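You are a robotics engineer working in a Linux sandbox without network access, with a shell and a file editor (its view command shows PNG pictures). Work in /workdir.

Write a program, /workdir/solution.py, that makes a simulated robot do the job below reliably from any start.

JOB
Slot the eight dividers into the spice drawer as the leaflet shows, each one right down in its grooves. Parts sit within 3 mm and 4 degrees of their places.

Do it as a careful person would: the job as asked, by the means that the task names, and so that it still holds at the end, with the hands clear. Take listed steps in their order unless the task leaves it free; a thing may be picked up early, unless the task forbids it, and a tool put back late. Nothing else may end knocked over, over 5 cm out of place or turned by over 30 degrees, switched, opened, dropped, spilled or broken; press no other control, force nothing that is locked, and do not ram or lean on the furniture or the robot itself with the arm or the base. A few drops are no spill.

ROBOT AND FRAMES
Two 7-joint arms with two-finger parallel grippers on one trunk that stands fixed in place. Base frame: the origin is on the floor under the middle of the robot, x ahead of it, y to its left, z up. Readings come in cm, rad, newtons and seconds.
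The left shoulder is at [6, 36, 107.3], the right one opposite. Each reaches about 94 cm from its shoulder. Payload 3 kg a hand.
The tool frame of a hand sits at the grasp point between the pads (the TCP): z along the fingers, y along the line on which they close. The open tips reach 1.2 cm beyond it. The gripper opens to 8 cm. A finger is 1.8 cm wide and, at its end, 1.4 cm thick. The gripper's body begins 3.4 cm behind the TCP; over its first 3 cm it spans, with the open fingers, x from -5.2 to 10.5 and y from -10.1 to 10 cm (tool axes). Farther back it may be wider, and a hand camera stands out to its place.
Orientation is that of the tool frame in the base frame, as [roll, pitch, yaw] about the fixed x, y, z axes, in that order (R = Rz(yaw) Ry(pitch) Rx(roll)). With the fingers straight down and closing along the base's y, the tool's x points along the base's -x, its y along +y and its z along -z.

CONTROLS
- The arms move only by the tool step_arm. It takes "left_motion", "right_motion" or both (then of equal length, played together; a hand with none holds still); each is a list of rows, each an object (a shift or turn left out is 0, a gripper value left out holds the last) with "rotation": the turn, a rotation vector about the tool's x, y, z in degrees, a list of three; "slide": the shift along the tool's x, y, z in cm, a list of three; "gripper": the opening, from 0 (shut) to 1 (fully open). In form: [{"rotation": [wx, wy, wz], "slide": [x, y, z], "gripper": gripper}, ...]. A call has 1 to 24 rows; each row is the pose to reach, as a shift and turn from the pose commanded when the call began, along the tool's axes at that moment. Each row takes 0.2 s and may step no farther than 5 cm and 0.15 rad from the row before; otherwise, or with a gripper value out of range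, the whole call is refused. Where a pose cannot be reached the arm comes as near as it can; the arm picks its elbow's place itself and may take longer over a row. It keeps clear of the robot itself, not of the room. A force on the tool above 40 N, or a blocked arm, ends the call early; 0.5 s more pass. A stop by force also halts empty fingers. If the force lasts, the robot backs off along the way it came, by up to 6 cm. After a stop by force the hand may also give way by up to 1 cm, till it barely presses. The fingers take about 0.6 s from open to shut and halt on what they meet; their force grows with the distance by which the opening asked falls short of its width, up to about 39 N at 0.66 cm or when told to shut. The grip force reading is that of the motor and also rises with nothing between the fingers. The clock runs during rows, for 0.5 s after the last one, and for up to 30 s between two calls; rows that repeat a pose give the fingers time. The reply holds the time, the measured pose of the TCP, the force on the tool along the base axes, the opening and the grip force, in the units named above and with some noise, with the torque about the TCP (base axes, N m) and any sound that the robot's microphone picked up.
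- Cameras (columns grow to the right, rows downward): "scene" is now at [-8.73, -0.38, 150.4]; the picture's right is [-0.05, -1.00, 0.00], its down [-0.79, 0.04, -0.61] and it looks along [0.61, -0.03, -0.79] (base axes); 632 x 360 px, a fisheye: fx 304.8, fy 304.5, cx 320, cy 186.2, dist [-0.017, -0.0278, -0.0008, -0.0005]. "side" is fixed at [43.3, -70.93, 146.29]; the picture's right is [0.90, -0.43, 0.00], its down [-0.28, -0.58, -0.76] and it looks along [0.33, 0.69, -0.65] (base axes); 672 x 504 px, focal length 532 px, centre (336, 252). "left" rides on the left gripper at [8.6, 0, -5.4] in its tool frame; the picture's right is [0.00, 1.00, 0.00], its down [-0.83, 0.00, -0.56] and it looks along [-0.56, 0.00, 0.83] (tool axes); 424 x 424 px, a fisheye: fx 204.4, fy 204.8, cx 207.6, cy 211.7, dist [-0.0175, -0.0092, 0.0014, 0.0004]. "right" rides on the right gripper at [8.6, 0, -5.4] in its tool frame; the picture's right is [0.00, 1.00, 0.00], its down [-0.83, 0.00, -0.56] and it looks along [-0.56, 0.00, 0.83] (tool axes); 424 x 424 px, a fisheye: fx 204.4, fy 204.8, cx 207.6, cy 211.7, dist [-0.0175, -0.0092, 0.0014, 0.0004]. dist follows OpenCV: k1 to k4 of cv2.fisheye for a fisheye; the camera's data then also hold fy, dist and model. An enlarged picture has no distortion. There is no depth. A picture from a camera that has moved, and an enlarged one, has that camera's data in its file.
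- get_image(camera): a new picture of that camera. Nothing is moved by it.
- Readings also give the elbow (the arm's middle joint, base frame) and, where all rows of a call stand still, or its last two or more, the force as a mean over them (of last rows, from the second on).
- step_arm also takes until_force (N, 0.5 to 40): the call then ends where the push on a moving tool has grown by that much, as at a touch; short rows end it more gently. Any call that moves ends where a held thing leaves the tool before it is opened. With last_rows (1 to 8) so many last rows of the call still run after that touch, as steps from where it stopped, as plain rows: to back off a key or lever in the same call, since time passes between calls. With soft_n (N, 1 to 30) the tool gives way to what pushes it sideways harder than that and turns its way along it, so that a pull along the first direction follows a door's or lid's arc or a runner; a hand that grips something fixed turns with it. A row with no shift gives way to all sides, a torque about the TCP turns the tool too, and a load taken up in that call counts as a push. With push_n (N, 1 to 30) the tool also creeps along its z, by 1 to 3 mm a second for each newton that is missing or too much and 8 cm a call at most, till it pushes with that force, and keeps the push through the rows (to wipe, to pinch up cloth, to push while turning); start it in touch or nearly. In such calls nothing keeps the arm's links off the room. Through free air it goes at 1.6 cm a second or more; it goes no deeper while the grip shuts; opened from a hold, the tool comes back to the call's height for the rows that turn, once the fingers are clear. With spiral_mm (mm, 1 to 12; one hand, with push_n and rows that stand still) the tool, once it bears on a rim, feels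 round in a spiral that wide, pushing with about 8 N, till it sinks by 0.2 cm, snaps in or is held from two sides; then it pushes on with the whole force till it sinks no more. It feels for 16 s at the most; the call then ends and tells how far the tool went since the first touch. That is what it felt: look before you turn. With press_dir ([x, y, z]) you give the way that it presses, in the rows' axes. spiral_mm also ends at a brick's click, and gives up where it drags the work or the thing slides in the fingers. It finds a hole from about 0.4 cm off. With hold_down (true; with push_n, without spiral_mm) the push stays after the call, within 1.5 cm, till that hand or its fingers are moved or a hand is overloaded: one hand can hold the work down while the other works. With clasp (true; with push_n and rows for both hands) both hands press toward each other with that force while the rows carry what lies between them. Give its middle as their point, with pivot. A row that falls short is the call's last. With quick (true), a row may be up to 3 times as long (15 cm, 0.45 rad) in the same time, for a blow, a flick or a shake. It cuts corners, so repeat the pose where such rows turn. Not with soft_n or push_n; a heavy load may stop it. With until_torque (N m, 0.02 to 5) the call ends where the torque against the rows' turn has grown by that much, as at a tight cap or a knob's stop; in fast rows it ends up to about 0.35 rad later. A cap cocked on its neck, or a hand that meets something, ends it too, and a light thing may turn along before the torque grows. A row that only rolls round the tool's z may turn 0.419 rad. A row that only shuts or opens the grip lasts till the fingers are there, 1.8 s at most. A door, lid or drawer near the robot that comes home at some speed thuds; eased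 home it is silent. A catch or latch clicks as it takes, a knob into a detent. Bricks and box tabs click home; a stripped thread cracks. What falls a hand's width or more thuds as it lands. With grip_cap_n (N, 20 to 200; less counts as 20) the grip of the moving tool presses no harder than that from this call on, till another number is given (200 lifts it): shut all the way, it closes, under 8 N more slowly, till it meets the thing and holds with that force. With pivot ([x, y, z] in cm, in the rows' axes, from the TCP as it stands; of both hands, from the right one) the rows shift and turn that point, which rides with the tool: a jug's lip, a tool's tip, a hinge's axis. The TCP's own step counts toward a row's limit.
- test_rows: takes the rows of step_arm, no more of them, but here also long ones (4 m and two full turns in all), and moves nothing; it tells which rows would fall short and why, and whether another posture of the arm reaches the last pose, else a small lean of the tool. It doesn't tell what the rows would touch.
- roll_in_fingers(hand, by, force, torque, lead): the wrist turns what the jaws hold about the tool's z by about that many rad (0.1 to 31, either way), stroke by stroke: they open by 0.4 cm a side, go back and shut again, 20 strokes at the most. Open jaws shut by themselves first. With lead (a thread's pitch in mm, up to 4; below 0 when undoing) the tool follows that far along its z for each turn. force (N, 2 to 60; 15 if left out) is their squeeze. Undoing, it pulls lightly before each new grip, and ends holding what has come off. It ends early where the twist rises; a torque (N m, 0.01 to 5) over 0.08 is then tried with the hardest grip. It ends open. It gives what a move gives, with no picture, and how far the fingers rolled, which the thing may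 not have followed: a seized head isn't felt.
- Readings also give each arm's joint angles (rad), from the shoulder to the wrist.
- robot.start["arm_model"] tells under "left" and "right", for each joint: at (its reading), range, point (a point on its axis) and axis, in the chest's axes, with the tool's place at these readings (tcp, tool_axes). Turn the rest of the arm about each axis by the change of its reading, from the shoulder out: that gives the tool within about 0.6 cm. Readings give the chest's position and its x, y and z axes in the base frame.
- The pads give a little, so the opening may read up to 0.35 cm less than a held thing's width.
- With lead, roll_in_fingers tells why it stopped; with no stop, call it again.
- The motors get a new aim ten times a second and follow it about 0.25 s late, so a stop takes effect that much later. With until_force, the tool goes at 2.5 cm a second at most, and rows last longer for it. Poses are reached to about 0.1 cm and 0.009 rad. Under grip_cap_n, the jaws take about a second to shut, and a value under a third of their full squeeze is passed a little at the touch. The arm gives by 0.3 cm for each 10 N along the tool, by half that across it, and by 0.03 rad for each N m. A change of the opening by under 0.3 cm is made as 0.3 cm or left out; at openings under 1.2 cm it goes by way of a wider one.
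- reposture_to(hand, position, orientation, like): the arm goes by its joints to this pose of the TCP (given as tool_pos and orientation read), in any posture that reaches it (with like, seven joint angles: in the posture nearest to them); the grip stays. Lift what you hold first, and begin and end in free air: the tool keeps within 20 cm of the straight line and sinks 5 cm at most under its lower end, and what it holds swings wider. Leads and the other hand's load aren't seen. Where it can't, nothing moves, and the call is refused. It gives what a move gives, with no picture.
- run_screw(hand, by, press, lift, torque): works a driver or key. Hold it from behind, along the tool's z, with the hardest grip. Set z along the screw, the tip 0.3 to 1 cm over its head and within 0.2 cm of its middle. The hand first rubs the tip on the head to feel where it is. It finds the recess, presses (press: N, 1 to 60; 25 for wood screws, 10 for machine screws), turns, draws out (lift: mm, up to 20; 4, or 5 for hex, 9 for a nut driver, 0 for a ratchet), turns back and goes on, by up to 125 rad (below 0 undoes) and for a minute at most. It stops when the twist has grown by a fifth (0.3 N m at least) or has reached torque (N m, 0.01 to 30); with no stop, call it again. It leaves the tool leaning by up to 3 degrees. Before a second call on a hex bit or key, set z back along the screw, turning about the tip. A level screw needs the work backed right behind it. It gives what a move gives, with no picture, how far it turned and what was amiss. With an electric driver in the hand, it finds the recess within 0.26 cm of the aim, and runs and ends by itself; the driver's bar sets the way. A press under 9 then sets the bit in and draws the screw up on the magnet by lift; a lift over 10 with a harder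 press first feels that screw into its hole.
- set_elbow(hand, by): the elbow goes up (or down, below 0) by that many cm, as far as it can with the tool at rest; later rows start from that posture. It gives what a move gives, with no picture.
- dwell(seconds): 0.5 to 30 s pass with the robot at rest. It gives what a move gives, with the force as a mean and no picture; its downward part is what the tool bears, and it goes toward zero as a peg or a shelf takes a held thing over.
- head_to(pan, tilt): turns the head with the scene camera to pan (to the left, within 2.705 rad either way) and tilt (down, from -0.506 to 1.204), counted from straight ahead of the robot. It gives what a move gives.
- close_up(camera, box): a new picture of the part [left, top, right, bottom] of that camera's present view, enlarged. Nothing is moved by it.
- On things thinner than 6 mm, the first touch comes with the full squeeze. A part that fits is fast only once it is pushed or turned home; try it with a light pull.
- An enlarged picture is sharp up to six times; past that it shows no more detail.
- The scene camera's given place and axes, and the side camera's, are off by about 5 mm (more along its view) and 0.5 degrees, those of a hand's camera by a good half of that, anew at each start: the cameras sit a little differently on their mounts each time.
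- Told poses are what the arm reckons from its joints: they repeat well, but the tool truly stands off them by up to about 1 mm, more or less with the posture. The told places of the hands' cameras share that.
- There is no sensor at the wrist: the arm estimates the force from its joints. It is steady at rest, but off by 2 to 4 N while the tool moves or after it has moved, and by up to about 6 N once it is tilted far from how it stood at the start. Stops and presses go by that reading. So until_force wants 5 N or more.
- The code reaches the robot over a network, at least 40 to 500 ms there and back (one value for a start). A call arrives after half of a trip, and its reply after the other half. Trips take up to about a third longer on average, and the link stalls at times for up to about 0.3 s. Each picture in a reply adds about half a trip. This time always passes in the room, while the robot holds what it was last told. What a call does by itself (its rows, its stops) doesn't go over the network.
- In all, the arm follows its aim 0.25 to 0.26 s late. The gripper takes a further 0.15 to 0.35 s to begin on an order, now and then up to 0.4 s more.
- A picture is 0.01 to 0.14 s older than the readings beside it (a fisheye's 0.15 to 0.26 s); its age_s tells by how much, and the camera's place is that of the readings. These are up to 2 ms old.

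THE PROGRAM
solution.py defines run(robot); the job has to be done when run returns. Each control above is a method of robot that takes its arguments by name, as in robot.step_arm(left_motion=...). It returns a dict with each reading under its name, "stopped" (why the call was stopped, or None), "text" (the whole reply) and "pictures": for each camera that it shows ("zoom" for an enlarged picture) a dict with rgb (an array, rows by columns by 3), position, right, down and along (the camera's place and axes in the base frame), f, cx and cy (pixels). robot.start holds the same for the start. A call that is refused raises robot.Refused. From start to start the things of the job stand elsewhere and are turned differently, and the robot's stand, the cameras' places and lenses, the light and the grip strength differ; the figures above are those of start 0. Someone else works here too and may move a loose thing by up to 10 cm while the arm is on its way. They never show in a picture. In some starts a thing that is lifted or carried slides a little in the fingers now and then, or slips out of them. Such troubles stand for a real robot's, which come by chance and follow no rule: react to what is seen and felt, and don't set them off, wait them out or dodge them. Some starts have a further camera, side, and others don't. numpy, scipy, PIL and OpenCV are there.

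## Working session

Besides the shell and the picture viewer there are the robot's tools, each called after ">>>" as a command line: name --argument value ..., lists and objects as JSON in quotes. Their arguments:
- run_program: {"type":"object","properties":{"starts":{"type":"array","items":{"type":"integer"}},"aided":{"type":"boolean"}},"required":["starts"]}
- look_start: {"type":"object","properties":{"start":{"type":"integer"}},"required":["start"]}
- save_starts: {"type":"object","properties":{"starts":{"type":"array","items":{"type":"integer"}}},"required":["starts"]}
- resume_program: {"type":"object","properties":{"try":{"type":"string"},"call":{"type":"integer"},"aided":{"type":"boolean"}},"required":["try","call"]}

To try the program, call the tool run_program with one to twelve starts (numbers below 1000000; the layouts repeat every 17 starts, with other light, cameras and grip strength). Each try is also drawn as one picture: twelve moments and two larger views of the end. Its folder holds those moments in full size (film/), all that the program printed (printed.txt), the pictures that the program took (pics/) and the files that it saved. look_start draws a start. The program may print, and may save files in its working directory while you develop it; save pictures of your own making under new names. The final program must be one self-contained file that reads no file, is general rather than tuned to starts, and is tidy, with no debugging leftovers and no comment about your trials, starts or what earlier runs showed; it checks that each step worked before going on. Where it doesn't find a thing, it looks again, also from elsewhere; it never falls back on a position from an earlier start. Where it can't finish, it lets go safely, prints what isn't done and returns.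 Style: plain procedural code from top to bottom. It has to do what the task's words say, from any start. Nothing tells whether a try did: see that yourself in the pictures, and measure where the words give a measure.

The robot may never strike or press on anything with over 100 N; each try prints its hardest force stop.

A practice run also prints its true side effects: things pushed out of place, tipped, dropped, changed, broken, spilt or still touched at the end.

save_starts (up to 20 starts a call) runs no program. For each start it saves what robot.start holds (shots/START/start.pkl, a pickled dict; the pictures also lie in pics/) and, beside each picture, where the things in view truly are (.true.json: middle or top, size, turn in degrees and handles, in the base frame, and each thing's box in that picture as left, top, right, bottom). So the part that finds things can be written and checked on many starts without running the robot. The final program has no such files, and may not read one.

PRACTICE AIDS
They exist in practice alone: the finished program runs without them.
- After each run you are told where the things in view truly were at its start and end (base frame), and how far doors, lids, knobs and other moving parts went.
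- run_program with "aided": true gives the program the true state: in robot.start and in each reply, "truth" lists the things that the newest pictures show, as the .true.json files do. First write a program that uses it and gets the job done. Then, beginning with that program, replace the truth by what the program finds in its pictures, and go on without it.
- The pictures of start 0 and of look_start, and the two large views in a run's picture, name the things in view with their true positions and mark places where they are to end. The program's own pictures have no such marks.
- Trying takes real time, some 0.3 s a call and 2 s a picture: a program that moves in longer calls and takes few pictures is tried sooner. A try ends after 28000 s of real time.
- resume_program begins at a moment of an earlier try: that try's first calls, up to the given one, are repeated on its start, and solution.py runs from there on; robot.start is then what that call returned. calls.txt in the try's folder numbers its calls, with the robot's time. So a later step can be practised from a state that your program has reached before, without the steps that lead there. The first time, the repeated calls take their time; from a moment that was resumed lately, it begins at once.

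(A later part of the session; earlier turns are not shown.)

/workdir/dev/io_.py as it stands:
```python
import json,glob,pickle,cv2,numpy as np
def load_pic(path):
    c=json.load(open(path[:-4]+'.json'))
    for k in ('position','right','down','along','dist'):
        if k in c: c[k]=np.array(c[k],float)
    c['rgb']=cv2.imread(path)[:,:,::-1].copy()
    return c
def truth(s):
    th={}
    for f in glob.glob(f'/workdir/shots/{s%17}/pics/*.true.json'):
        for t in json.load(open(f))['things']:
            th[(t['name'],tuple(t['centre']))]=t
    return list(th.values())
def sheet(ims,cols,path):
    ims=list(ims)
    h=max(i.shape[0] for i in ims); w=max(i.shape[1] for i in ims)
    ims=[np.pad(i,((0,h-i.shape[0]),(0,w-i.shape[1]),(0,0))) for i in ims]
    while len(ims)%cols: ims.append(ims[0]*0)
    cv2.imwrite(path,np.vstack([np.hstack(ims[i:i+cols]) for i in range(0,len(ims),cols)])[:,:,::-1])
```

```bash
cd /workdir; cat src/60_job.py
```

```text
# ---------------------------------------------------------------- finding the things

def begin(robot):
    """All that the program keeps track of. A group is a piece of furniture and the dividers that stand in it."""
    start, stands = robot.start, []
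    for kinds, half, blocks in ((("long", "short") * 2, 11.3, (-8.4, -2.2, 2.2, 8.4)), (("cross",) * 4, 11, (-7, 7))):
        parts = [dict(make_divider(kind), pose=frame(x, 0, BASE + HEIGHT, -90)) for kind, x in zip(kinds, LANES)]
        stands.append([dict(make_stand(half, blocks), pose=np.eye(4))] + parts)
    chest = np.array(start["chest position"]), np.array(start["chest axes"])
    return {"robot": robot, "now": start, "drawer": [dict(make_drawer(), pose=np.eye(4))], "stands": stands,
            "held": None, "loose": [], "mount": {hand: np.eye(4) for hand in SIDE}, "chance": np.random.default_rng(0),
            "shoulder": {hand: chest[0] + start["arm_model"][hand]["point"][0] @ chest[1] for hand in SIDE}}


def everything(job):
    return job["drawer"] + standing(job) + job["loose"] + ([job["held"]["part"]] if job["held"] else [])


def group_of(job, part):
    return next(group for group in [job["drawer"]] + job["stands"] if any(item is part for item in group))


def regroup(job, part, into):
    """Takes a divider off the list that it is on, or out of the hand, and adds it to another list."""
    for group in [job["drawer"], job["loose"]] + job["stands"]:
        group[:] = but(part, group)
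    job["held"] = None
    into.append(part)


def over(job, hand, point, height, heading=0):
    """The upright tool pose at this height over the table that is as near to a point as the arm likes."""
    out = point[:2] - job["shoulder"][hand][:2]
    return frame(*(job["shoulder"][hand][:2] + unit(out) * min(norm(out), 73)), TABLE + height, heading) @ DOWN


def find(job, group, spots, within):
    """Searches for a group round these spots: with the head's camera and, if that fails, with a hand's from above."""
    others = [item for rest in [job["drawer"]] + job["stands"] if rest is not group for item in rest]
    for hand in SIDE:
        park(job, hand)
    job["robot"].head_to(pan=0, tilt=0.62)
    job["now"] = job["robot"].dwell(seconds=0.5)
    table = np.array([[x, y, TABLE + 3] for x in (50, 108) for y in (-66, 66)])
    pic = picture(job, "scene", picture(job, "scene"), table)
    share = search(pic, group, others, spots, within)
    log('find', group[0]['kind'], say(group[0]['pose']), round(share, 2))  # DBG
    note('find', pics=[pic], scene=everything(job), group=group)  # DBG
    for spot in spots:
        if share < 0.5:
            hand = max(free_hands(job), key=lambda name: SIDE[name] * spot[1])
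            use(job, hand)
            go(job, hand, over(job, hand, np.array(spot), 30), rest=2)
            share = search(picture(job, hand), group, others, [spot], within)
            log('find by hand', group[0]['kind'], say(group[0]['pose']), round(share, 2))  # DBG
    if share < 0.5:
        raise Trouble(f"the {group[0]['kind']} was not found")


def locate(job, pics, group, play=ON_TABLE):
    """Measures where a group is from a hand's pictures; if it is not about where it was, it is searched for anew."""
    before = levelled(group[0]["pose"])
    tried = [(fit(pics, group, everything(job), play, before), group[0]["pose"])]
    if tried[0][0] < 0.65:
        move_together(group, before)
        sweep(pics, group, everything(job), (4, 4, 0, 0, 0, 0.1), 0.3)
        sweep(pics, group, everything(job), (1, 1, 0, 0, 0, 0.04), 0.1)
        tried.append((fit(pics, group, everything(job), play, reaches=(6, 4, 3, 2, 2)), group[0]["pose"]))
    share, pose = max(tried, key=lambda trial: trial[0])
    move_together(group, pose)
    log('locate', group[0]['kind'], say(group[0]['pose']), round(share, 2), np.round(step_between(before, group[0]['pose']) * [1, 1, 1, 100, 100, 100], 2))  # DBG
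    note('locate', pics=pics, scene=everything(job), group=group)  # DBG
    if share < (0.4 if apart(group[0], before) < 1.5 else 0.6):
        move_together(group, before)
        find(job, group, [before[:2, 3]], 14)
        raise Trouble(f"the {group[0]['kind']} was not where it had been")


def look_over(job, hand, group):
    """Measures a group from above."""
    use(job, hand)
    go(job, hand, over(job, hand, group[0]["pose"][:3, 3], 20), rest=2)
    pic = picture(job, hand)
    locate(job, [pic], group, ROUGHLY_ON_TABLE)
    return pic


def calibrate(job, hand):
    """Measures how the hand's camera sits on its mount, from views of the drawer from three sides."""
    drawer, lens = job["drawer"], frame(8.6, 0, -5.4)
    pics = [look_over(job, hand, drawer)]
    for heading in (-55, -110):
        go(job, hand, over(job, hand, drawer[0]["pose"][:3, 3], 15, heading * SIDE[hand]), rest=2)
        pics.append(picture(job, hand))
    anchor, play, told = levelled(drawer[0]["pose"]), np.append(ON_TABLE, CAMERA_PLAY), job["mount"][hand]
    mount = told
    for reach in (9, 6, 4, 3, 2, 2):
        seen = [(pic, find_edges(pic, marks, reach)) for pic, marks in outlines(pics, drawer, everything(job))]
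        pose = drawer[0]["pose"]
        lever = np.vstack([np.hstack([leverage(m, pose), -leverage(m, pic["tool"] @ mount @ lens)]) for pic, m in seen])
        strayed = np.append(step_between(anchor, pose), step_between(lens, mount @ lens))
        step = solve(lever, *joined([marks for _, marks in seen]), strayed, play)
        move_together(drawer, pose @ nudge(step[:6]))
        old, mount = mount, mount @ lens @ nudge(step[6:]) @ inv(lens)
        for pic in pics:
            pic["eye"] = pic["tool"] @ mount @ inv(pic["tool"] @ old) @ pic["eye"]
    log('calibrate', hand, np.round(step_between(lens, mount @ lens) * [1, 1, 1, 100, 100, 100], 2), say(drawer[0]['pose']), [round(float(support([p], drawer, everything(job))), 2) for p in pics])  # DBG
    note('calibrate', pics=pics, scene=everything(job), group=drawer)  # DBG
    if min(support([pic], drawer, everything(job)) for pic in pics) < 0.5:
        raise Trouble(f"the views of the {hand} hand's camera do not agree")
    job["mount"][hand] = mount


def find_table_edge(job, hand):
    """Measures how near the robot the table ends."""
    nearest, y = corners_of(job["drawer"][0])[:, 0].min(), job["drawer"][0]["pose"][1, 3]
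    for back in (0, 8):
        go(job, hand, over(job, hand, np.array([nearest + 2 - back, y]), 28), rest=2)
        job["edge"], strength = table_edge(picture(job, hand), nearest + 3)
        log('edge', job['edge'], strength)  # DBG
        if strength > 0.2:
            return
    raise Trouble("the table's edge was not found")


def examine(job, part, slot):
    """Measures how a divider stands in its lane or its grooves, from above and beside the spot where it is held."""
    group, (_, hand, grip, _) = group_of(job, part), best_way(job, part, slot)
    views = [raised(part["pose"] @ grip, 8) @ frame(y=aside) for aside in (-7, 7)]
    use(job, hand)
    go(job, hand, max(views, key=lambda view: margin(job, hand, view)), grip=0.35, rest=2)
    pics = [picture(job, hand)]
    locate(job, pics, group)
    if part["kind"] == "short":
        pics.append(picture(job, hand, pics[0], corners_of(part)))
    before = part['pose']  # DBG
    if group is job["drawer"]:
        share = fit(pics, [part], everything(job), IN_GROOVES)
    else:
        guesses = [(part["pose"], [], 0), (part["pose"], [(2, 0.3, 0, 0, 0, 0)], 0.03)]
        share = best_fit(pics, [part], everything(job), IN_LANE, guesses)
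        turn_right_way(pics[-1:], part, [np.eye(4), frame(yaw=180)], 1.0)
    log('part', part['kind'], round(share, 2), np.round(step_between(before, part['pose']) * [1, 1, 1, 100, 100, 100], 2))  # DBG
    note('part', pics=pics, scene=everything(job), group=[part], before=before)  # DBG
    if share < 0.55:
        regroup(job, part, job["loose"])
        raise Trouble(f"a {part['kind']} divider is not where it should stand")


def look_for(job, part):
    """Finds a loose divider from three sides round its last pose; returns the pictures, or none if it is not seen."""
    last = part["pose"]
    for spread in (1, 4):
        spot = last[:3, 3] + job["chance"].normal(0, spread, 3)
        hand = max(SIDE, key=lambda name: margin(job, name, frame(*spot[:2], TABLE) @ DOWN))
        use(job, hand)
        middle, pics = job["chance"].uniform(-20, 20) - twist(job, hand, frame(*spot) @ DOWN)[1], []
        for heading in middle + np.array([110, 0, -110]) * SIDE[hand]:
            go(job, hand, over(job, hand, place(frame(*spot, heading), [-5, 0, 0]), 22, heading), grip=0.35, rest=2)
            pics.append(picture(job, hand))
        note('loose', pics=pics, scene=but(part, everything(job)), group=[part])  # DBG
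        share = fit_loose(pics, part, but(part, everything(job)), job["edge"], job["chance"])
        log('loose', part['kind'], round(share, 2), say(part['pose'] @ frame(z=-2.5)), [(t['centre'], t['yaw'], t.get('tilt')) for t in sorted(pics[1]['truth'] or [], key=lambda t: norm(place(part['pose'], [0, 0, -2.5]) - t['centre']))[:1]])  # DBG
        if share > 0.45:
            return pics
        part["pose"] = levelled(last, 0)
    return []


def look_at_work(job):
    """Measures the drawer, and how the divider sits in the fingers, in the same pictures; tells how far it had slid."""
    hand, part, grip = (job["held"][name] for name in ("hand", "part", "grip"))
    before = part["pose"] = tool(job, hand) @ inv(grip)
    whole = picture(job, hand)
    near = [place(tool(job, hand), [[low, -2, 0], [high, 2, 0]]) for low, high in ((-3, 4.5), (4, 10))]
    pics = [whole] + [picture(job, hand, whole, points) for points in near]
    locate(job, pics, job["drawer"])
    before = part["pose"] = tool(job, hand) @ inv(grip)
    share = fit_held(pics, part, everything(job))
    log('held', part['kind'], round(share, 2), np.round(step_between(before, part['pose']) * [1, 1, 1, 100, 100, 100], 2), 'in drawer', say(inv(job['drawer'][0]['pose']) @ part['pose']))  # DBG
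    note('held', pics=pics, scene=everything(job), group=[part], before=before)  # DBG
    if share < 0.25:
        raise Trouble("the divider in the fingers could not be made out")
    job["held"]["grip"] = inv(part["pose"]) @ tool(job, hand)
    return step_between(before, part["pose"])


# ---------------------------------------------------------------- handling

def slide_drawer(job, goal):
    """Takes the drawer by a wall, slides it over the table toward a pose and measures where it has come to."""
    drawer = job["drawer"]
    hand, grip, width = wall_grip(job, goal)
    use(job, hand)
    go(job, hand, raised(drawer[0]["pose"] @ grip, 9), grip=(width + 2.4) / 8, rest=2)
    locate(job, [picture(job, hand)], drawer)
    go(job, hand, raised(drawer[0]["pose"] @ grip, 3))
    go(job, hand, drawer[0]["pose"] @ grip, pace=1.5, until_force=8)
    set_grip(job, hand, 0)
    if abs(opening(job, hand) - width) > 0.5:
        raise Trouble("the fingers did not close on the drawer's wall")
    grip = inv(drawer[0]["pose"]) @ tool(job, hand)
    move(job, hand, levelled(goal, drawer[0]["pose"][2, 3]) @ grip, pace=1, until_force=20)
    move_together(drawer, levelled(tool(job, hand) @ inv(grip)))
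    set_grip(job, hand, width + 2)
    lift_clear(job, hand)
    look_over(job, hand, drawer)


def take(job, hand, part, grip, askew=np.eye(4)):
    """Takes a divider by its top edge or across its height."""
    width, goal = width_of(grip), part["pose"] @ grip @ askew
    go(job, hand, goal @ frame(z=-2.8), grip=(width + 1.6) / 8)
    go(job, hand, goal, pace=1, until_force=8)
    settle(job, hand, goal)
    set_grip(job, hand, 0)
    if abs(opening(job, hand) - width) > 0.3:
        let_go(job, hand)
        raise Trouble("the fingers did not close on the divider")
    off = step_between(grip, inv(part["pose"]) @ tool(job, hand)) * [1, 0, 1, width == HEIGHT, 1, 0]
    regroup(job, part, [])
    job["held"] = {"hand": hand, "part": part, "grip": grip @ nudge(off), "mishaps": 0}


def lift(job):
    """Lifts the held divider clear."""
    lift_clear(job, job["held"]["hand"])
    if opening(job, job["held"]["hand"]) < THICK / 2:
        raise Trouble("the divider slipped out of the fingers")


def take_from_stand(job, part, slot):
    """Looks at a divider in its lane and takes it."""
    examine(job, part, slot)
    _, hand, grip, _ = best_way(job, part, slot)
    use(job, hand)
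    go(job, hand, raised(part["pose"] @ grip, 6), rest=2)
    locate(job, [picture(job, hand)], group_of(job, part))
    take(job, hand, part, grip)


def pick_up(job, part, slot, pics):
    """Takes a loose divider that these pictures show, after a closer look; tells whether there is a way to."""
    for _ in range(2):
        ways, before = pick_up_ways(job, part, slot, everything(job)), part["pose"]
        if not ways:
            return False
        hand, grip, askew = ways[0]
        above = part["pose"] @ grip @ askew @ frame(z=-7)
        use(job, hand)
        lift_clear(job, hand)
        go(job, hand, raised(above, max(0, TABLE + 15 - above[2, 3])))
        go(job, hand, above, rest=2)
        pics = pics + [picture(job, hand)]
        turn_right_way(pics, part, FLIPS, 1.0)
        share = fit(pics, [part], everything(job), LOOSE)
        log('closer', round(share, 2), np.round(step_between(before, part['pose']) * [1, 1, 1, 100, 100, 100], 2))  # DBG
        note('closer', pics=pics, scene=everything(job), group=[part])  # DBG
        if share > 0.4 and apart(part, before) < 1:
            take(job, hand, part, grip, askew)
            return True
    raise Trouble(f"the views of the fallen {part['kind']} divider do not agree")


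def make_room(job, hands):
    """Slides the drawer away from a loose divider, so that a hand fits beside it in one of these ways."""
    poses, efforts = slides(job)
    room = np.max([gap(job["drawer"][0], poses, [hand]) for hand in hands], axis=0)
    log('room', round(room.max(), 1), say(poses[np.argmax(np.minimum(room, 2) - 2 * efforts)]))  # DBG
    slide_drawer(job, poses[np.argmax(np.minimum(room, 2) - 2 * efforts)])


def fetch(job, slot):
    """Takes a divider for this place. A fallen one comes first, unless those in the stand have to make way for it."""
    spares = [item for item in standing(job) if item["kind"] == slot[0]]
    for part in job["loose"][::-1]:
        pics = look_for(job, part)
        if pics and is_seated(job, part, slot):
            return regroup(job, part, job["drawer"])
        if pics and pick_up(job, part, slot, pics):
            return
        if all(abs(place(inv(job["drawer"][0]["pose"]), centre_of(part))[:2]) < (HALF_WIDE, HALF_DEEP)):
            raise Trouble(f"the {part['kind']} divider that fell into the drawer could not be taken")
        ways = pick_up_ways(job, part, slot, standing(job) + job["loose"]) if pics else []
        if ways and job["mishaps"] < 5 or pics and not spares:
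            make_room(job, [make_hand(part["pose"] @ grip, HEIGHT) for _, grip, _ in ways[:60]] or [part])
            raise Trouble(f"there was no room round the fallen {part['kind']} divider")
    if not spares:
        raise Trouble(f"the fallen {slot[0]} divider was not found")
    part = max(spares, key=lambda item: best_way(job, item, slot)[0])
    if best_way(job, part, slot)[0] < -50:
        bring_near(job, [slot])
    take_from_stand(job, part, slot)


def hand_over(job, slot):
    """Passes a divider that is held across its height to the other hand, which takes it by its top edge."""
    giver, part, grip = (job["held"][name] for name in ("hand", "part", "grip"))
    taker, (_, then, part["pose"]) = other(giver), meeting(job, giver, grip, slot)
    use(job, giver)
    here, there = tool(job, giver), part["pose"] @ grip
    go(job, giver, frame(*(there - here)[:3, 3]) @ here, pace=3)
    go(job, giver, there, pace=3)
    go(job, taker, part["pose"] @ then @ frame(z=-16), grip=0.5)
    go(job, taker, part["pose"] @ then @ frame(z=-6), rest=2)
    pics, pose = [picture(job, hand) for hand in SIDE], tool(job, giver)
    before = part["pose"] = pose @ inv(grip)
    guesses = [(pose @ frame(pitch=sag), [(1, 0, 0, 0.3, 0.2, 0)], 0.03) for sag in (0, -20, 20)]
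    share = best_fit(pics, [handle(pose), part], everything(job), LOOSE, [(pose, [], 0)] + guesses)
    turn_right_way(pics, part, FLIPS, 2.0)
    log('meeting', round(share, 2), np.round(step_between(before, part['pose']) * [1, 1, 1, 100, 100, 100], 2))  # DBG
    note('meeting', pics=pics, scene=everything(job), group=[part])  # DBG
    if share < 0.3:
        raise Trouble("the divider in the fingers could not be made out")
    job["held"]["grip"] = inv(part["pose"]) @ pose
    if apart(part, before) > 4:
        raise Trouble("the divider had turned in the fingers")
    take(job, taker, part, then)
    let_go(job, giver)
    go(job, giver, tool(job, giver) @ frame(z=-10))
    park(job, giver)


def insert(job, slot):
    """Carries the held divider over its grooves, lowers it to the drawer's floor and lets go."""
    held, drawer, along = job["held"], job["drawer"][0], 0.0
    _, hand, _, goal = best_way(job, held["part"], slot)

    def aim(height):
        return drawer["pose"] @ goal @ frame(x=along, z=height) @ held["grip"]

    use(job, hand)
    go(job, hand, aim(9), pace=3.5, rest=2)
    look_at_work(job)
    for _ in range(4):
        go(job, hand, aim(6.4), pace=1.5)
        go(job, hand, aim(5.7), pace=1, rest=2)
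        look_at_work(job)
        settle(job, hand, aim(5.7))
        press_down(job, hand, aim(3.6))
        slid = look_at_work(job)
        if step_between(tool(job, hand), aim(3.6))[2] < 0.6 and abs(slid[4]) < 0.04:
            break
        along += 0.3 * np.sign(slid[4]) * (abs(slid[4]) > 0.02)
    else:
        raise Trouble("the divider does not enter its grooves")
    press_down(job, hand, aim(-0.3))
    log('down', say(inv(drawer['pose']) @ tool(job, hand) @ inv(job['held']['grip'])))  # DBG
    if step_between(tool(job, hand), aim(0))[2] > 0.5:
        raise Trouble("the divider stops short of the drawer's floor")
    set_grip(job, hand, 1.8)
    held["part"]["pose"] = drawer["pose"] @ goal
    regroup(job, held["part"], job["drawer"])
    lift_clear(job, hand)


# ---------------------------------------------------------------- the steps of the job

def get_bearings(job):
    """Finds the drawer, the stands and the table's edge, and measures the hands' cameras."""
    attempt(job, find, job["drawer"], [(78, 0)], 22)
    for group in job["stands"]:
        attempt(job, find, group, [(78, -33), (78, 33)], 22)
    for hand in ("right", "left"):
        attempt(job, calibrate, hand)
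        attempt(job, look_over, hand, max(job["stands"], key=lambda group: group[0]["pose"][1, 3] * SIDE[hand]))
    attempt(job, find_table_edge, "left")


def bring_near(job, slots):
    """Slides the drawer until the arms reach these places in it about as well as they can."""
    for _ in range(4):
        goal, best = drawer_spot(job, slots)
        if worst_ease(job, slots, job["drawer"][0]["pose"][None])[0] >= max(min(best - 2, 3), -20):
            return
        slide_drawer(job, goal)
    if worst_ease(job, slots, job["drawer"][0]["pose"][None])[0] < -50:
        raise Trouble("the drawer could not be brought into reach")


def put_in(job, slot):
    """Gets a divider into its place, from whatever state an earlier attempt has left, and checks it there."""
    if not job["held"] and not is_seated(job, job["drawer"][-1], slot):
        fetch(job, slot)
    if job["held"]:
        lift(job)
        if width_of(job["held"]["grip"]) == HEIGHT:
            hand_over(job, slot)
        if best_way(job, job["held"]["part"], slot)[0] < -50:
            bring_near(job, [slot])
        insert(job, slot)
    part = job["drawer"][-1]
    examine(job, part, slot)
    if not is_seated(job, part, slot):
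        regroup(job, part, job["loose"])
        raise Trouble(f"a {part['kind']} divider is not right down in its grooves")


def is_seated(job, part, slot):
    off = min(apart(part, pose) for pose in seats(job["drawer"][0]["pose"], slot))
    if off < 3: log('seated', round(off, 2))  # DBG
    return off < 0.3


def put_back(job):
    """Slides the drawer back to about where it stood."""
    drawer = job["drawer"][0]
    for _ in range(3):
        if apart(drawer, job["home"]) > 4.5:
            slide_drawer(job, min(slides(job)[0], key=lambda pose: apart(dict(drawer, pose=pose), job["home"])))
    if norm((drawer["pose"] - job["home"])[:2, 3]) > 4.5:
        raise Trouble("the drawer could not be slid back")


def set_down(job):
    """Lowers the held divider over the drawer until it rests on something, and lets go of it."""
    hand, part, grip = (job["held"][name] for name in ("hand", "part", "grip"))
    use(job, hand)
    heading = twist(job, hand, tool(job, hand))[0]
    move(job, hand, over(job, hand, job["drawer"][0]["pose"][:3, 3], 16, heading), pace=3, until_force=10)
    move(job, hand, raised(tool(job, hand), TABLE + 2 - tool(job, hand)[2, 3]), pace=1, until_force=6)
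    part["pose"] = tool(job, hand) @ inv(grip)
    regroup(job, part, job["loose"])
    let_go(job, hand)
    lift_clear(job, hand)


def recover(job):
    """After a mishap: takes note of a divider that has left the fingers, frees the hands and lifts them clear. A
    divider that is held badly is set down, to be taken afresh."""
    held = job["held"]
    if held and opening(job, held["hand"]) < THICK / 2:
        held["part"]["pose"] = tool(job, held["hand"]) @ inv(held["grip"])
        regroup(job, held["part"], job["loose"])
    for hand in free_hands(job):
        if job["now"][hand + "_finger_force"] > 5 or tool(job, hand)[2, 2] > -0.9:
            let_go(job, hand)
    for hand in SIDE:
        lift_clear(job, hand)
    if job["held"]:
        held["mishaps"] += 1
        if held["mishaps"] > 2 or abs(opening(job, held["hand"]) - width_of(held["grip"])) > 0.5:
            set_down(job)


def attempt(job, step, *details):
    """Carries out a step; after a mishap it recovers and begins the step again, up to ten times."""
    for job["mishaps"] in range(11):
        try:
            return step(job, *details)
        except (Trouble, job["robot"].Refused) as trouble:
            log('TROUBLE', trouble)  # DBG
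            recover(job)
            if job["mishaps"] == 10:
                raise
            print(f"Trying again: {trouble}.")


def run(robot):
    job, to_do = begin(robot), list(LEAFLET)
    try:
        get_bearings(job)
        job["home"] = levelled(job["drawer"][0]["pose"])
        attempt(job, bring_near, to_do)
        while to_do:
            log('=====', to_do[0], job['now']['time'])  # DBG
            attempt(job, put_in, to_do[0])
            to_do.pop(0)
        attempt(job, put_back)
        print("All eight dividers are down in their grooves.")
    except (Trouble, robot.Refused) as trouble:
        print(f"Stopped: {trouble}. Not done: {', '.join(slot[0] + ' divider' for slot in to_do) or 'drawer back'}.")
        if job["held"]:
            set_down(job)
    for hand in SIDE:
        park(job, hand)
```

```bash
cd /workdir; ls dev runs; cat dev/v.py dev/tail_drop.py dev/drops.py dev/h.py; ls runs/019_start0 | head -100
```

```text
dev:
base.py
bench.py
core0.py
drops.py
exp.py
h.py
io_.py
lset.py
scan.py
solution_prev.py
solution_v1_dev.py
src_v1
src_v2
stand_cal.py
stand_cal2.py
t1.py
t2.py
t3.py
t4.py
t5.py
t6.py
t7.py
t8.py
tail_drop.py
tail_obs.py
tl.py
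tl2.py
tl3.py
tw.py
v.py
vg.py
vh.py
vl.py
vr.py
vs.py
vs2.py

runs:
002_start0
003_start0
003_start1
003_start2
003_start3
003_start4
003_start5
003_start6
003_start7
003_start8
004_start10
004_start11
004_start12
004_start13
004_start14
004_start15
004_start16
004_start9
005_start0
005_start1
005_start15
005_start2
005_start3
005_start6
006_start3
007_start3
008_start3
009_start17
009_start18
009_start19
009_start21
009_start22
009_start23
010_start24
010_start25
010_start26
010_start27
010_start28
010_start29
010_start30
010_start31
010_start32
010_start33
010_start37
010_start39
011_start26
012_start26
013_start22
013_start24
013_start28
013_start29
013_start32
013_start33
014_start3
015_start0
015_start1
015_start3
015_start4
015_start5
015_start6
016_start0
016_start1
016_start3
016_start4
017_start0
017_start10
017_start2
017_start3
017_start4
017_start5
017_start6
017_start7
017_start8
017_start9
018_start0
018_start11
018_start12
018_start2
018_start3
018_start5
018_start6
018_start7
018_start8
018_start9
019_start0
019_start11
019_start13
019_start14
019_start2
019_start3
019_start5
019_start6
019_start7
019_start8
# v.py run n1 n2 ... : overlay of notes
from h import *
import sys
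def load(run,n):
    f=glob.glob(f'/workdir/runs/{run}*/n{int(n):03d}_{n2k.get(n,"")}*.pkl'); N=pickle.load(open(f[0],'rb'))
    for p in N['pics']: p['rgb']=p['rgb'].astype(np.float32)
    return N
n2k={}
def note_(run,tag):
    n,_,k=tag.partition(':')
    N=pickle.load(open(sorted(glob.glob(f'/workdir/runs/{run}*/n{int(n):03d}_{k}*.pkl'))[0],'rb'))
    for p in N['pics']: p['rgb']=p['rgb'].astype(np.float32)
    return N
if __name__=='__main__':
    ims=[]
    for tag in sys.argv[2:]:
        N=note_(sys.argv[1],tag)
        for p in N['pics']: ims.append(draw(p,N.get('group',N['scene']),N['scene'],1.3))
    sheet(ims,3,'/workdir/view/a.png')


# injects a drop into the first carry of chosen dividers
_rng = np.random.default_rng()
_insert, _rows_to, _plan = insert, rows_to, {"seen": [], "drop": None}
FIRST = None
def rows_to(job, hand, goal, pace):
    rows, last = _rows_to(job, hand, goal, pace)
    if _plan["drop"] is not None:
        t = np.interp(_plan["drop"], [x * x * (3 - 2 * x) for x in np.linspace(0, 1, 50)], np.linspace(0, 1, 50))
        k = int(np.clip(t * len(rows), 1, len(rows) - 1)); _plan["drop"] = None
        rows = rows[:k + 3]; rows[k] = dict(rows[k], gripper=0.2)
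        job["now"] = job["robot"].step_arm(**{hand + "_motion": rows})
        set_grip(job, hand, 0)
        log('DROPPED at', say(tool(job, hand) @ DOWN))
        raise Trouble("injected drop")
    return rows, last
def insert(job, slot):
    part = job["held"]["part"]
    use(job, job["held"]["hand"])
    if not any(p is part for p in _plan["seen"]):
        _plan["seen"].append(part)
        if len(_plan["seen"]) > _plan["first"]: _plan["drop"] = _rng.uniform(0, 1)
    _insert(job, slot)
_run = run
def run(robot):
    import traceback, builtins
    global print
    print = log
    _plan["first"] = FIRST if FIRST is not None else int(_rng.choice([0, 2, 4, 6]))
    try:
        _run(robot)
    except Exception:
        log(traceback.format_exc()); builtins.print('FAILED', traceback.format_exc()[-200:])
import sys,glob,re
for f in sorted(sum([glob.glob(f'/workdir/runs/{a}*/log.txt') for a in sys.argv[1:]],[])):
    print('==',f.split('/')[-2]); line=''; seen=set()
    for l in open(f):
        l=l.strip().replace('np.float64','').replace('np.int64','')
        if l.startswith('====='):
            if '|' in line: print('  ',line)
            line=l.split("'")[1]; seen=set(); continue
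        if l.startswith('DROPPED'): t='D'+' '.join(l.split()[2:4])
        elif l.startswith('loose'):
            m=re.match(r'loose \w+ ([\d.]+) \((\S+) (\S+) (\S+) .*\[\(\[([^\]]*)\], (\S+), (\d+)',l)
            t='L%s'%m[1] if m else l[:30]
            if m and m[5] not in seen: seen.add(m[5]); t+=' [%s y%s t%s]'%(m[5],m[6],m[7])
        elif l.startswith('pick_up_way'): t='W'+','.join(l.split()[1:3])
        elif l.startswith('room'): t='R'+l.split()[1]
        elif l.startswith('closer'): t='c'+l.split()[1]
        elif l.startswith('meeting'): t='m'+l.split()[1]
        elif l.startswith('TROUBLE'):
            if 'injected' in l: continue
            t='!'+' '.join(l.split()[-3:])
        elif l.startswith('seated'): t='S'+l.split()[1]
        elif l.startswith(('Stopped','All','Traceback')): t='| '+l[:30]
        else: continue
        if t[0] in 'D!': t='| '+t
        line+=' '+t
    print('  ',line[:900])
import sys,time,glob,re; sys.path.insert(0,'/workdir/dev')
from io_ import *
_src=''.join(open(f).read() for f in sorted(glob.glob('/workdir/src/*.py')))
log=print
exec(compile('\n'.join('' if l.rstrip().endswith('# DBG') else l for l in _src.split('\n')),'src','exec'))
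def aspic(c):
    c=dict(c); T=np.eye(4); T[:3,:3]=np.column_stack([c['right'],c['down'],c['along']]); T[:3,3]=c['position']
    c['eye']=T; c['rgb']=c['rgb'].astype(np.float32); c['hands']=[]; return c
def draw(pic,group,scene,scale=2):
    im=cv2.resize(pic['rgb'].clip(0,255).astype(np.uint8),None,fx=scale,fy=scale,interpolation=cv2.INTER_CUBIC)
    for _,m in outlines([pic],group,scene):
        m=find_edges(pic,m,2); ok=(m['weight']>0)&(abs(m['off'])<np.hypot(m['size'],.02)); cl=norm(m['change'],axis=1)>1.5
        for p,k,c in zip(m['pixel'],ok,cl):
            cv2.circle(im,tuple(((p+.5)*scale*8-4).astype(int)),8,(0,255,0) if k else (255,0,0) if c else (0,0,255),-1,cv2.LINE_AA,3)
    return im
def true_poses(s):
    T=truth(s); D=[t for t in T if t['name']=='spice drawer'][0]
    d=frame(*D['centre'][:2],TABLE,D['yaw'])@frame(y=1.9)
    out=[d]
    for names in (('long divider','short divider'),('cross divider',)):
        ts=[t for t in T if t['name'] in names]
        out.append(frame(*np.mean([t['centre'][:2] for t in ts],0),TABLE,ts[0]['yaw']-90))
    return out
EDGE=[58.5,58,53,55,54,56.5,61,60,59,59,55,53,60,50.5,52,58,52]
def groups():
    D=make_drawer(); D['pose']=np.eye(4); out=[[D]]
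    for kinds,half,blocks in ((('long','short')*2,11.3,(-8.4,-2.2,2.2,8.4)),(('cross',)*4,11,(-7,7))):
        S=make_stand(half,blocks); S['pose']=np.eye(4); g=[S]
        for k,x in zip(kinds,LANES):
            p=make_divider(k); p['pose']=frame(x,0,5.9,-90); g.append(p)
        out.append(g)
    return out
calls.txt
film
film.png
log.txt
n002_find.pkl
n004_find.pkl
n006_find.pkl
n007_locate.pkl
n009_calibrate.pkl
n010_locate.pkl
n011_locate.pkl
n013_calibrate.pkl
n014_locate.pkl
n016_locate.pkl
n017_locate.pkl
n018_locate.pkl
n019_locate.pkl
n020_locate.pkl
n020_part.pkl
n021_locate.pkl
n024_held.pkl
n024_locate.pkl
n027_held.pkl
n027_locate.pkl
n030_held.pkl
n030_locate.pkl
n031_locate.pkl
n031_part.pkl
n032_locate.pkl
n032_part.pkl
n033_locate.pkl
n036_held.pkl
n036_locate.pkl
n039_held.pkl
n039_locate.pkl
n042_held.pkl
n042_locate.pkl
n043_locate.pkl
n043_part.pkl
n044_locate.pkl
n044_part.pkl
n045_locate.pkl
n048_held.pkl
n048_locate.pkl
n051_held.pkl
n051_locate.pkl
n054_held.pkl
n054_locate.pkl
n055_locate.pkl
n055_part.pkl
n056_locate.pkl
n056_part.pkl
n057_locate.pkl
n060_held.pkl
n060_locate.pkl
n063_held.pkl
n063_locate.pkl
n066_held.pkl
n066_locate.pkl
n067_locate.pkl
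n067_part.pkl
n068_locate.pkl
n068_part.pkl
n069_locate.pkl
n072_held.pkl
n072_locate.pkl
n075_held.pkl
n075_locate.pkl
n078_held.pkl
n078_locate.pkl
n079_locate.pkl
n079_part.pkl
n080_locate.pkl
n080_part.pkl
n081_locate.pkl
n084_held.pkl
n084_locate.pkl
n087_held.pkl
n087_locate.pkl
n090_held.pkl
n090_locate.pkl
n091_locate.pkl
n091_part.pkl
n092_locate.pkl
n093_part.pkl
n094_locate.pkl
n097_loose.pkl
n098_closer.pkl
n100_meeting.pkl
n101_locate.pkl
n102_locate.pkl
n103_locate.pkl
n104_locate.pkl
n107_held.pkl
n107_locate.pkl
n110_held.pkl
n110_locate.pkl
n113_held.pkl
n113_locate.pkl
n116_held.pkl
```

```bash
cd /workdir/dev; export OMP_NUM_THREADS=1; python3 v.py 019_start0 100:meeting 113:held 139:meeting 148:held; grep -n "=====" ../runs/019_start0/log.txt; awk '/=====.*short/{f=1} f' ../runs/019_start0/log.txt | grep -v "^  move\|locate\|tried" | cut -c1-200 | head -90
```

```text
46:===== ('long', 0.0, np.float64(-3.8), 0) 107.6
80:===== ('long', 0.0, np.float64(3.8), 0) 145.6
114:===== ('cross', np.float64(-11.2), 0.0, 90) 182.4
155:===== ('cross', np.float64(-5.6), 0.0, 90) 233.4
198:===== ('cross', np.float64(0.0), 0.0, 90) 285.5
237:===== ('cross', np.float64(11.2), 0.0, 90) 333.3
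278:===== ('short', np.float64(5.6), 6.9, -90) 380.9
688:===== ('short', np.float64(5.6), -6.9, 90) 913.6
===== ('short', np.float64(5.6), 6.9, -90) 380.9
   flips [ 2.1 -0.7]
part short 0.89 [ 0.06  0.04  0.03 -0.49 -0.1  -0.03]
  grip left 0.61 39.0 [-0.4, 0.5, -1.3] None
  grip left 0.0 30.1 [-1.1, 0.3, -2.2] None
DROPPED at (76.54 10.56 87.86 | -178.57 6.93 0.09)
TROUBLE injected drop
  grip left 1.19 0.1 [-1.1, 0.5, -2.1] None
Trying again: injected drop.
   flips [13.2  0.1  0.4  0.4]
   flips [ 0.4  0.4 12.9  0.1]
   flips [ 0.3  0.4 13.   0.1]
   flips [ 0.3  0.4 13.   0.1]
   flips [ 0.4  0.4  0.1 12.8]
   flips [ 0.3  0.4 13.   0.1]
   flips [ 0.3  0.4 13.   0.1]
   flips [ 0.4  0.4 13.   0.1]
   flips [13.2  0.1  0.4  0.4]
   flips [ 0.3  0.4 13.   0.1]
   flips [ 0.3  0.4 13.   0.1]
   flips [ 0.4  0.4 13.   0.1]
   flips [13.1  0.1  0.3  0.4]
   flips [ 0.3  0.4 13.   0.1]
   flips [ 0.4  0.4 13.   0.1]
   flips [ 0.3  0.4 13.   0.1]
   flips [0.2 0.7 0.2 1.2]
   flips [13.   0.1  0.3  0.4]
   flips [8.1 0.6 2.6 0.2]
   flips [0.2 0.7 0.2 1.2]
   flips [13.   0.1  0.3  0.4]
   flips [8.  0.6 2.6 0.2]
   flips [0.2 0.7 0.2 1.2]
   flips [13.   0.1  0.3  0.4]
   flips [8.1 0.6 2.6 0.2]
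loose short 1.47 (76.76 16.31 80.28 | 163.54 1.74 -91.55) [([76.7, 16.3, 80.2], -17.0, 91)]
pick_up_way 174 71 [(np.float64(2.9), 'left', '(4.30 -0.83 -2.50 | -144.00 0.00 90.00)', '(0.00 0.00 0.30 | 0.00 0.00 8.00)')]
   flips [17.8 -0.8 -0.5 -0.4]
closer 0.88 [-0.01 -0.03 -0.01  0.46  0.08 -0.63]
  grip left 4.9 38.3 [-1.9, 1.2, -2.2] None
   flips [ 4.3 -1.5 -1.6 -1.5]
meeting 0.88 [-0.33  0.08 -0.28 -0.68 -5.83 -0.78]
  grip right 0.61 38.6 [0.9, 1.2, 0.4] None
  grip left 6.08 0.1 [-1.7, -0.4, -2.8] None
spot (71.71 4.24 74.00 | -119.46 0.00 0.00) [3.] 239 now [-101.6]
  grip left 1.19 39.0 [-1.1, -0.1, -1.7] None
  grip left 3.2 0.0 [-1.4, -0.4, -2.5] None
spot (72.12 4.07 74.00 | -127.81 0.00 0.00) [6.4] 80 now [-99.5]
  grip left 2.81 39.1 [-1.4, 0.2, -2.4] None
  grip left 4.79 0.0 [-2.0, -0.8, -1.1] None
spot (72.69 4.20 74.00 | -140.98 0.00 0.00) [7.5] 71 now [4.5]
held short 0.58 [ 0.11  0.15 -0.08  0.12  6.7  -0.4 ] in drawer (5.48 6.71 14.69 | -89.97 3.95 0.28)
held short 0.65 [ 0.05 -0.01 -0.02 -0.01  0.58 -0.02] in drawer (5.62 6.80 11.44 | -89.77 0.64 0.01)
held short 0.63 [ 0.03 -0.02 -0.09  0.11  1.42 -0.47] in drawer (5.59 6.92 9.35 | -89.94 0.81 0.00)
down (5.59 6.93 7.66 | -90.00 0.47 0.29)
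TROUBLE the divider stops short of the drawer's floor
Trying again: the divider stops short of the drawer's floor.
held short 0.61 [ 0.03  0.    0.06 -0.04 -1.6   0.48] in drawer (5.65 6.85 14.85 | -90.20 -0.66 -0.15)
held short 0.7 [-0.   -0.02 -0.05 -0.    0.8  -0.01] in drawer (5.69 6.91 11.42 | -89.80 0.08 -0.03)
held short 0.59 [ 0.14  0.04 -0.1  -0.03  1.65  0.14] in drawer (5.61 6.74 9.24 | -90.24 0.97 0.16)
down (5.58 6.81 7.67 | -90.13 0.05 0.16)
TROUBLE the divider stops short of the drawer's floor
Trying again: the divider stops short of the drawer's floor.
spot (72.63 2.07 74.00 | -141.40 0.00 0.00) [7.5] 65 now [-99.4]
  grip left 1.19 38.5 [-1.2, -0.9, -1.3] None
  grip left 3.24 0.1 [-1.8, 0.4, -2.0] None
spot (72.03 1.74 74.00 | -153.15 0.00 0.00) [7.5] 51 now [6.8]
held short 0.52 [-0.03 -0.07 -0.    0.11 -1.41 -0.53] in drawer (5.33 6.82 14.71 | -90.29 -0.92 -0.03)
held short 0.65 [-0.02  0.09 -0.01 -0.14  0.54  0.62] in drawer (5.54 6.90 11.49 | -89.76 0.77 -0.13)
held short 0.62 [-0.06 -0.03 -0.07  0.06  1.33 -0.26] in drawer (5.57 6.86 9.32 | -89.82 0.74 0.26)
down (5.57 6.89 7.50 | -89.88 -0.06 -0.03)
TROUBLE the divider stops short of the drawer's floor
  grip right 1.76 0.1 [0.1, 0.8, -1.1] None
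Trying again: the divider stops short of the drawer's floor.
   flips [1.3 1.1 1.4 2.5]
   flips [1.2 1.  1.7 1.6]
   flips [1.2 1.  1.7 1.5]
   flips [1.3 1.  1.8 1.6]
   flips [1.7 1.6 1.2 1. ]
   flips [1.4 0.9 1.6 2.3]
   flips [1.1 1.4 2.3 1.6]
   flips [1.2 0.7 1.1 2.9]
   flips [1.2 1.  1.7 1.5]
   flips [1.3 1.7 1.7 2.5]
   flips [1.3 2.1 1.6 2.8]
   flips [1.3 1.  1.8 2.2]
   flips [2.4 1.3 0.8 1.2]
   flips [1.3 1.8 1.6 2.6]
   flips [1.2 1.  1.7 1.5]
   flips [1.3 1.  1.6 2.3]
   flips [1.3 5.2 1.2 3.5]
```

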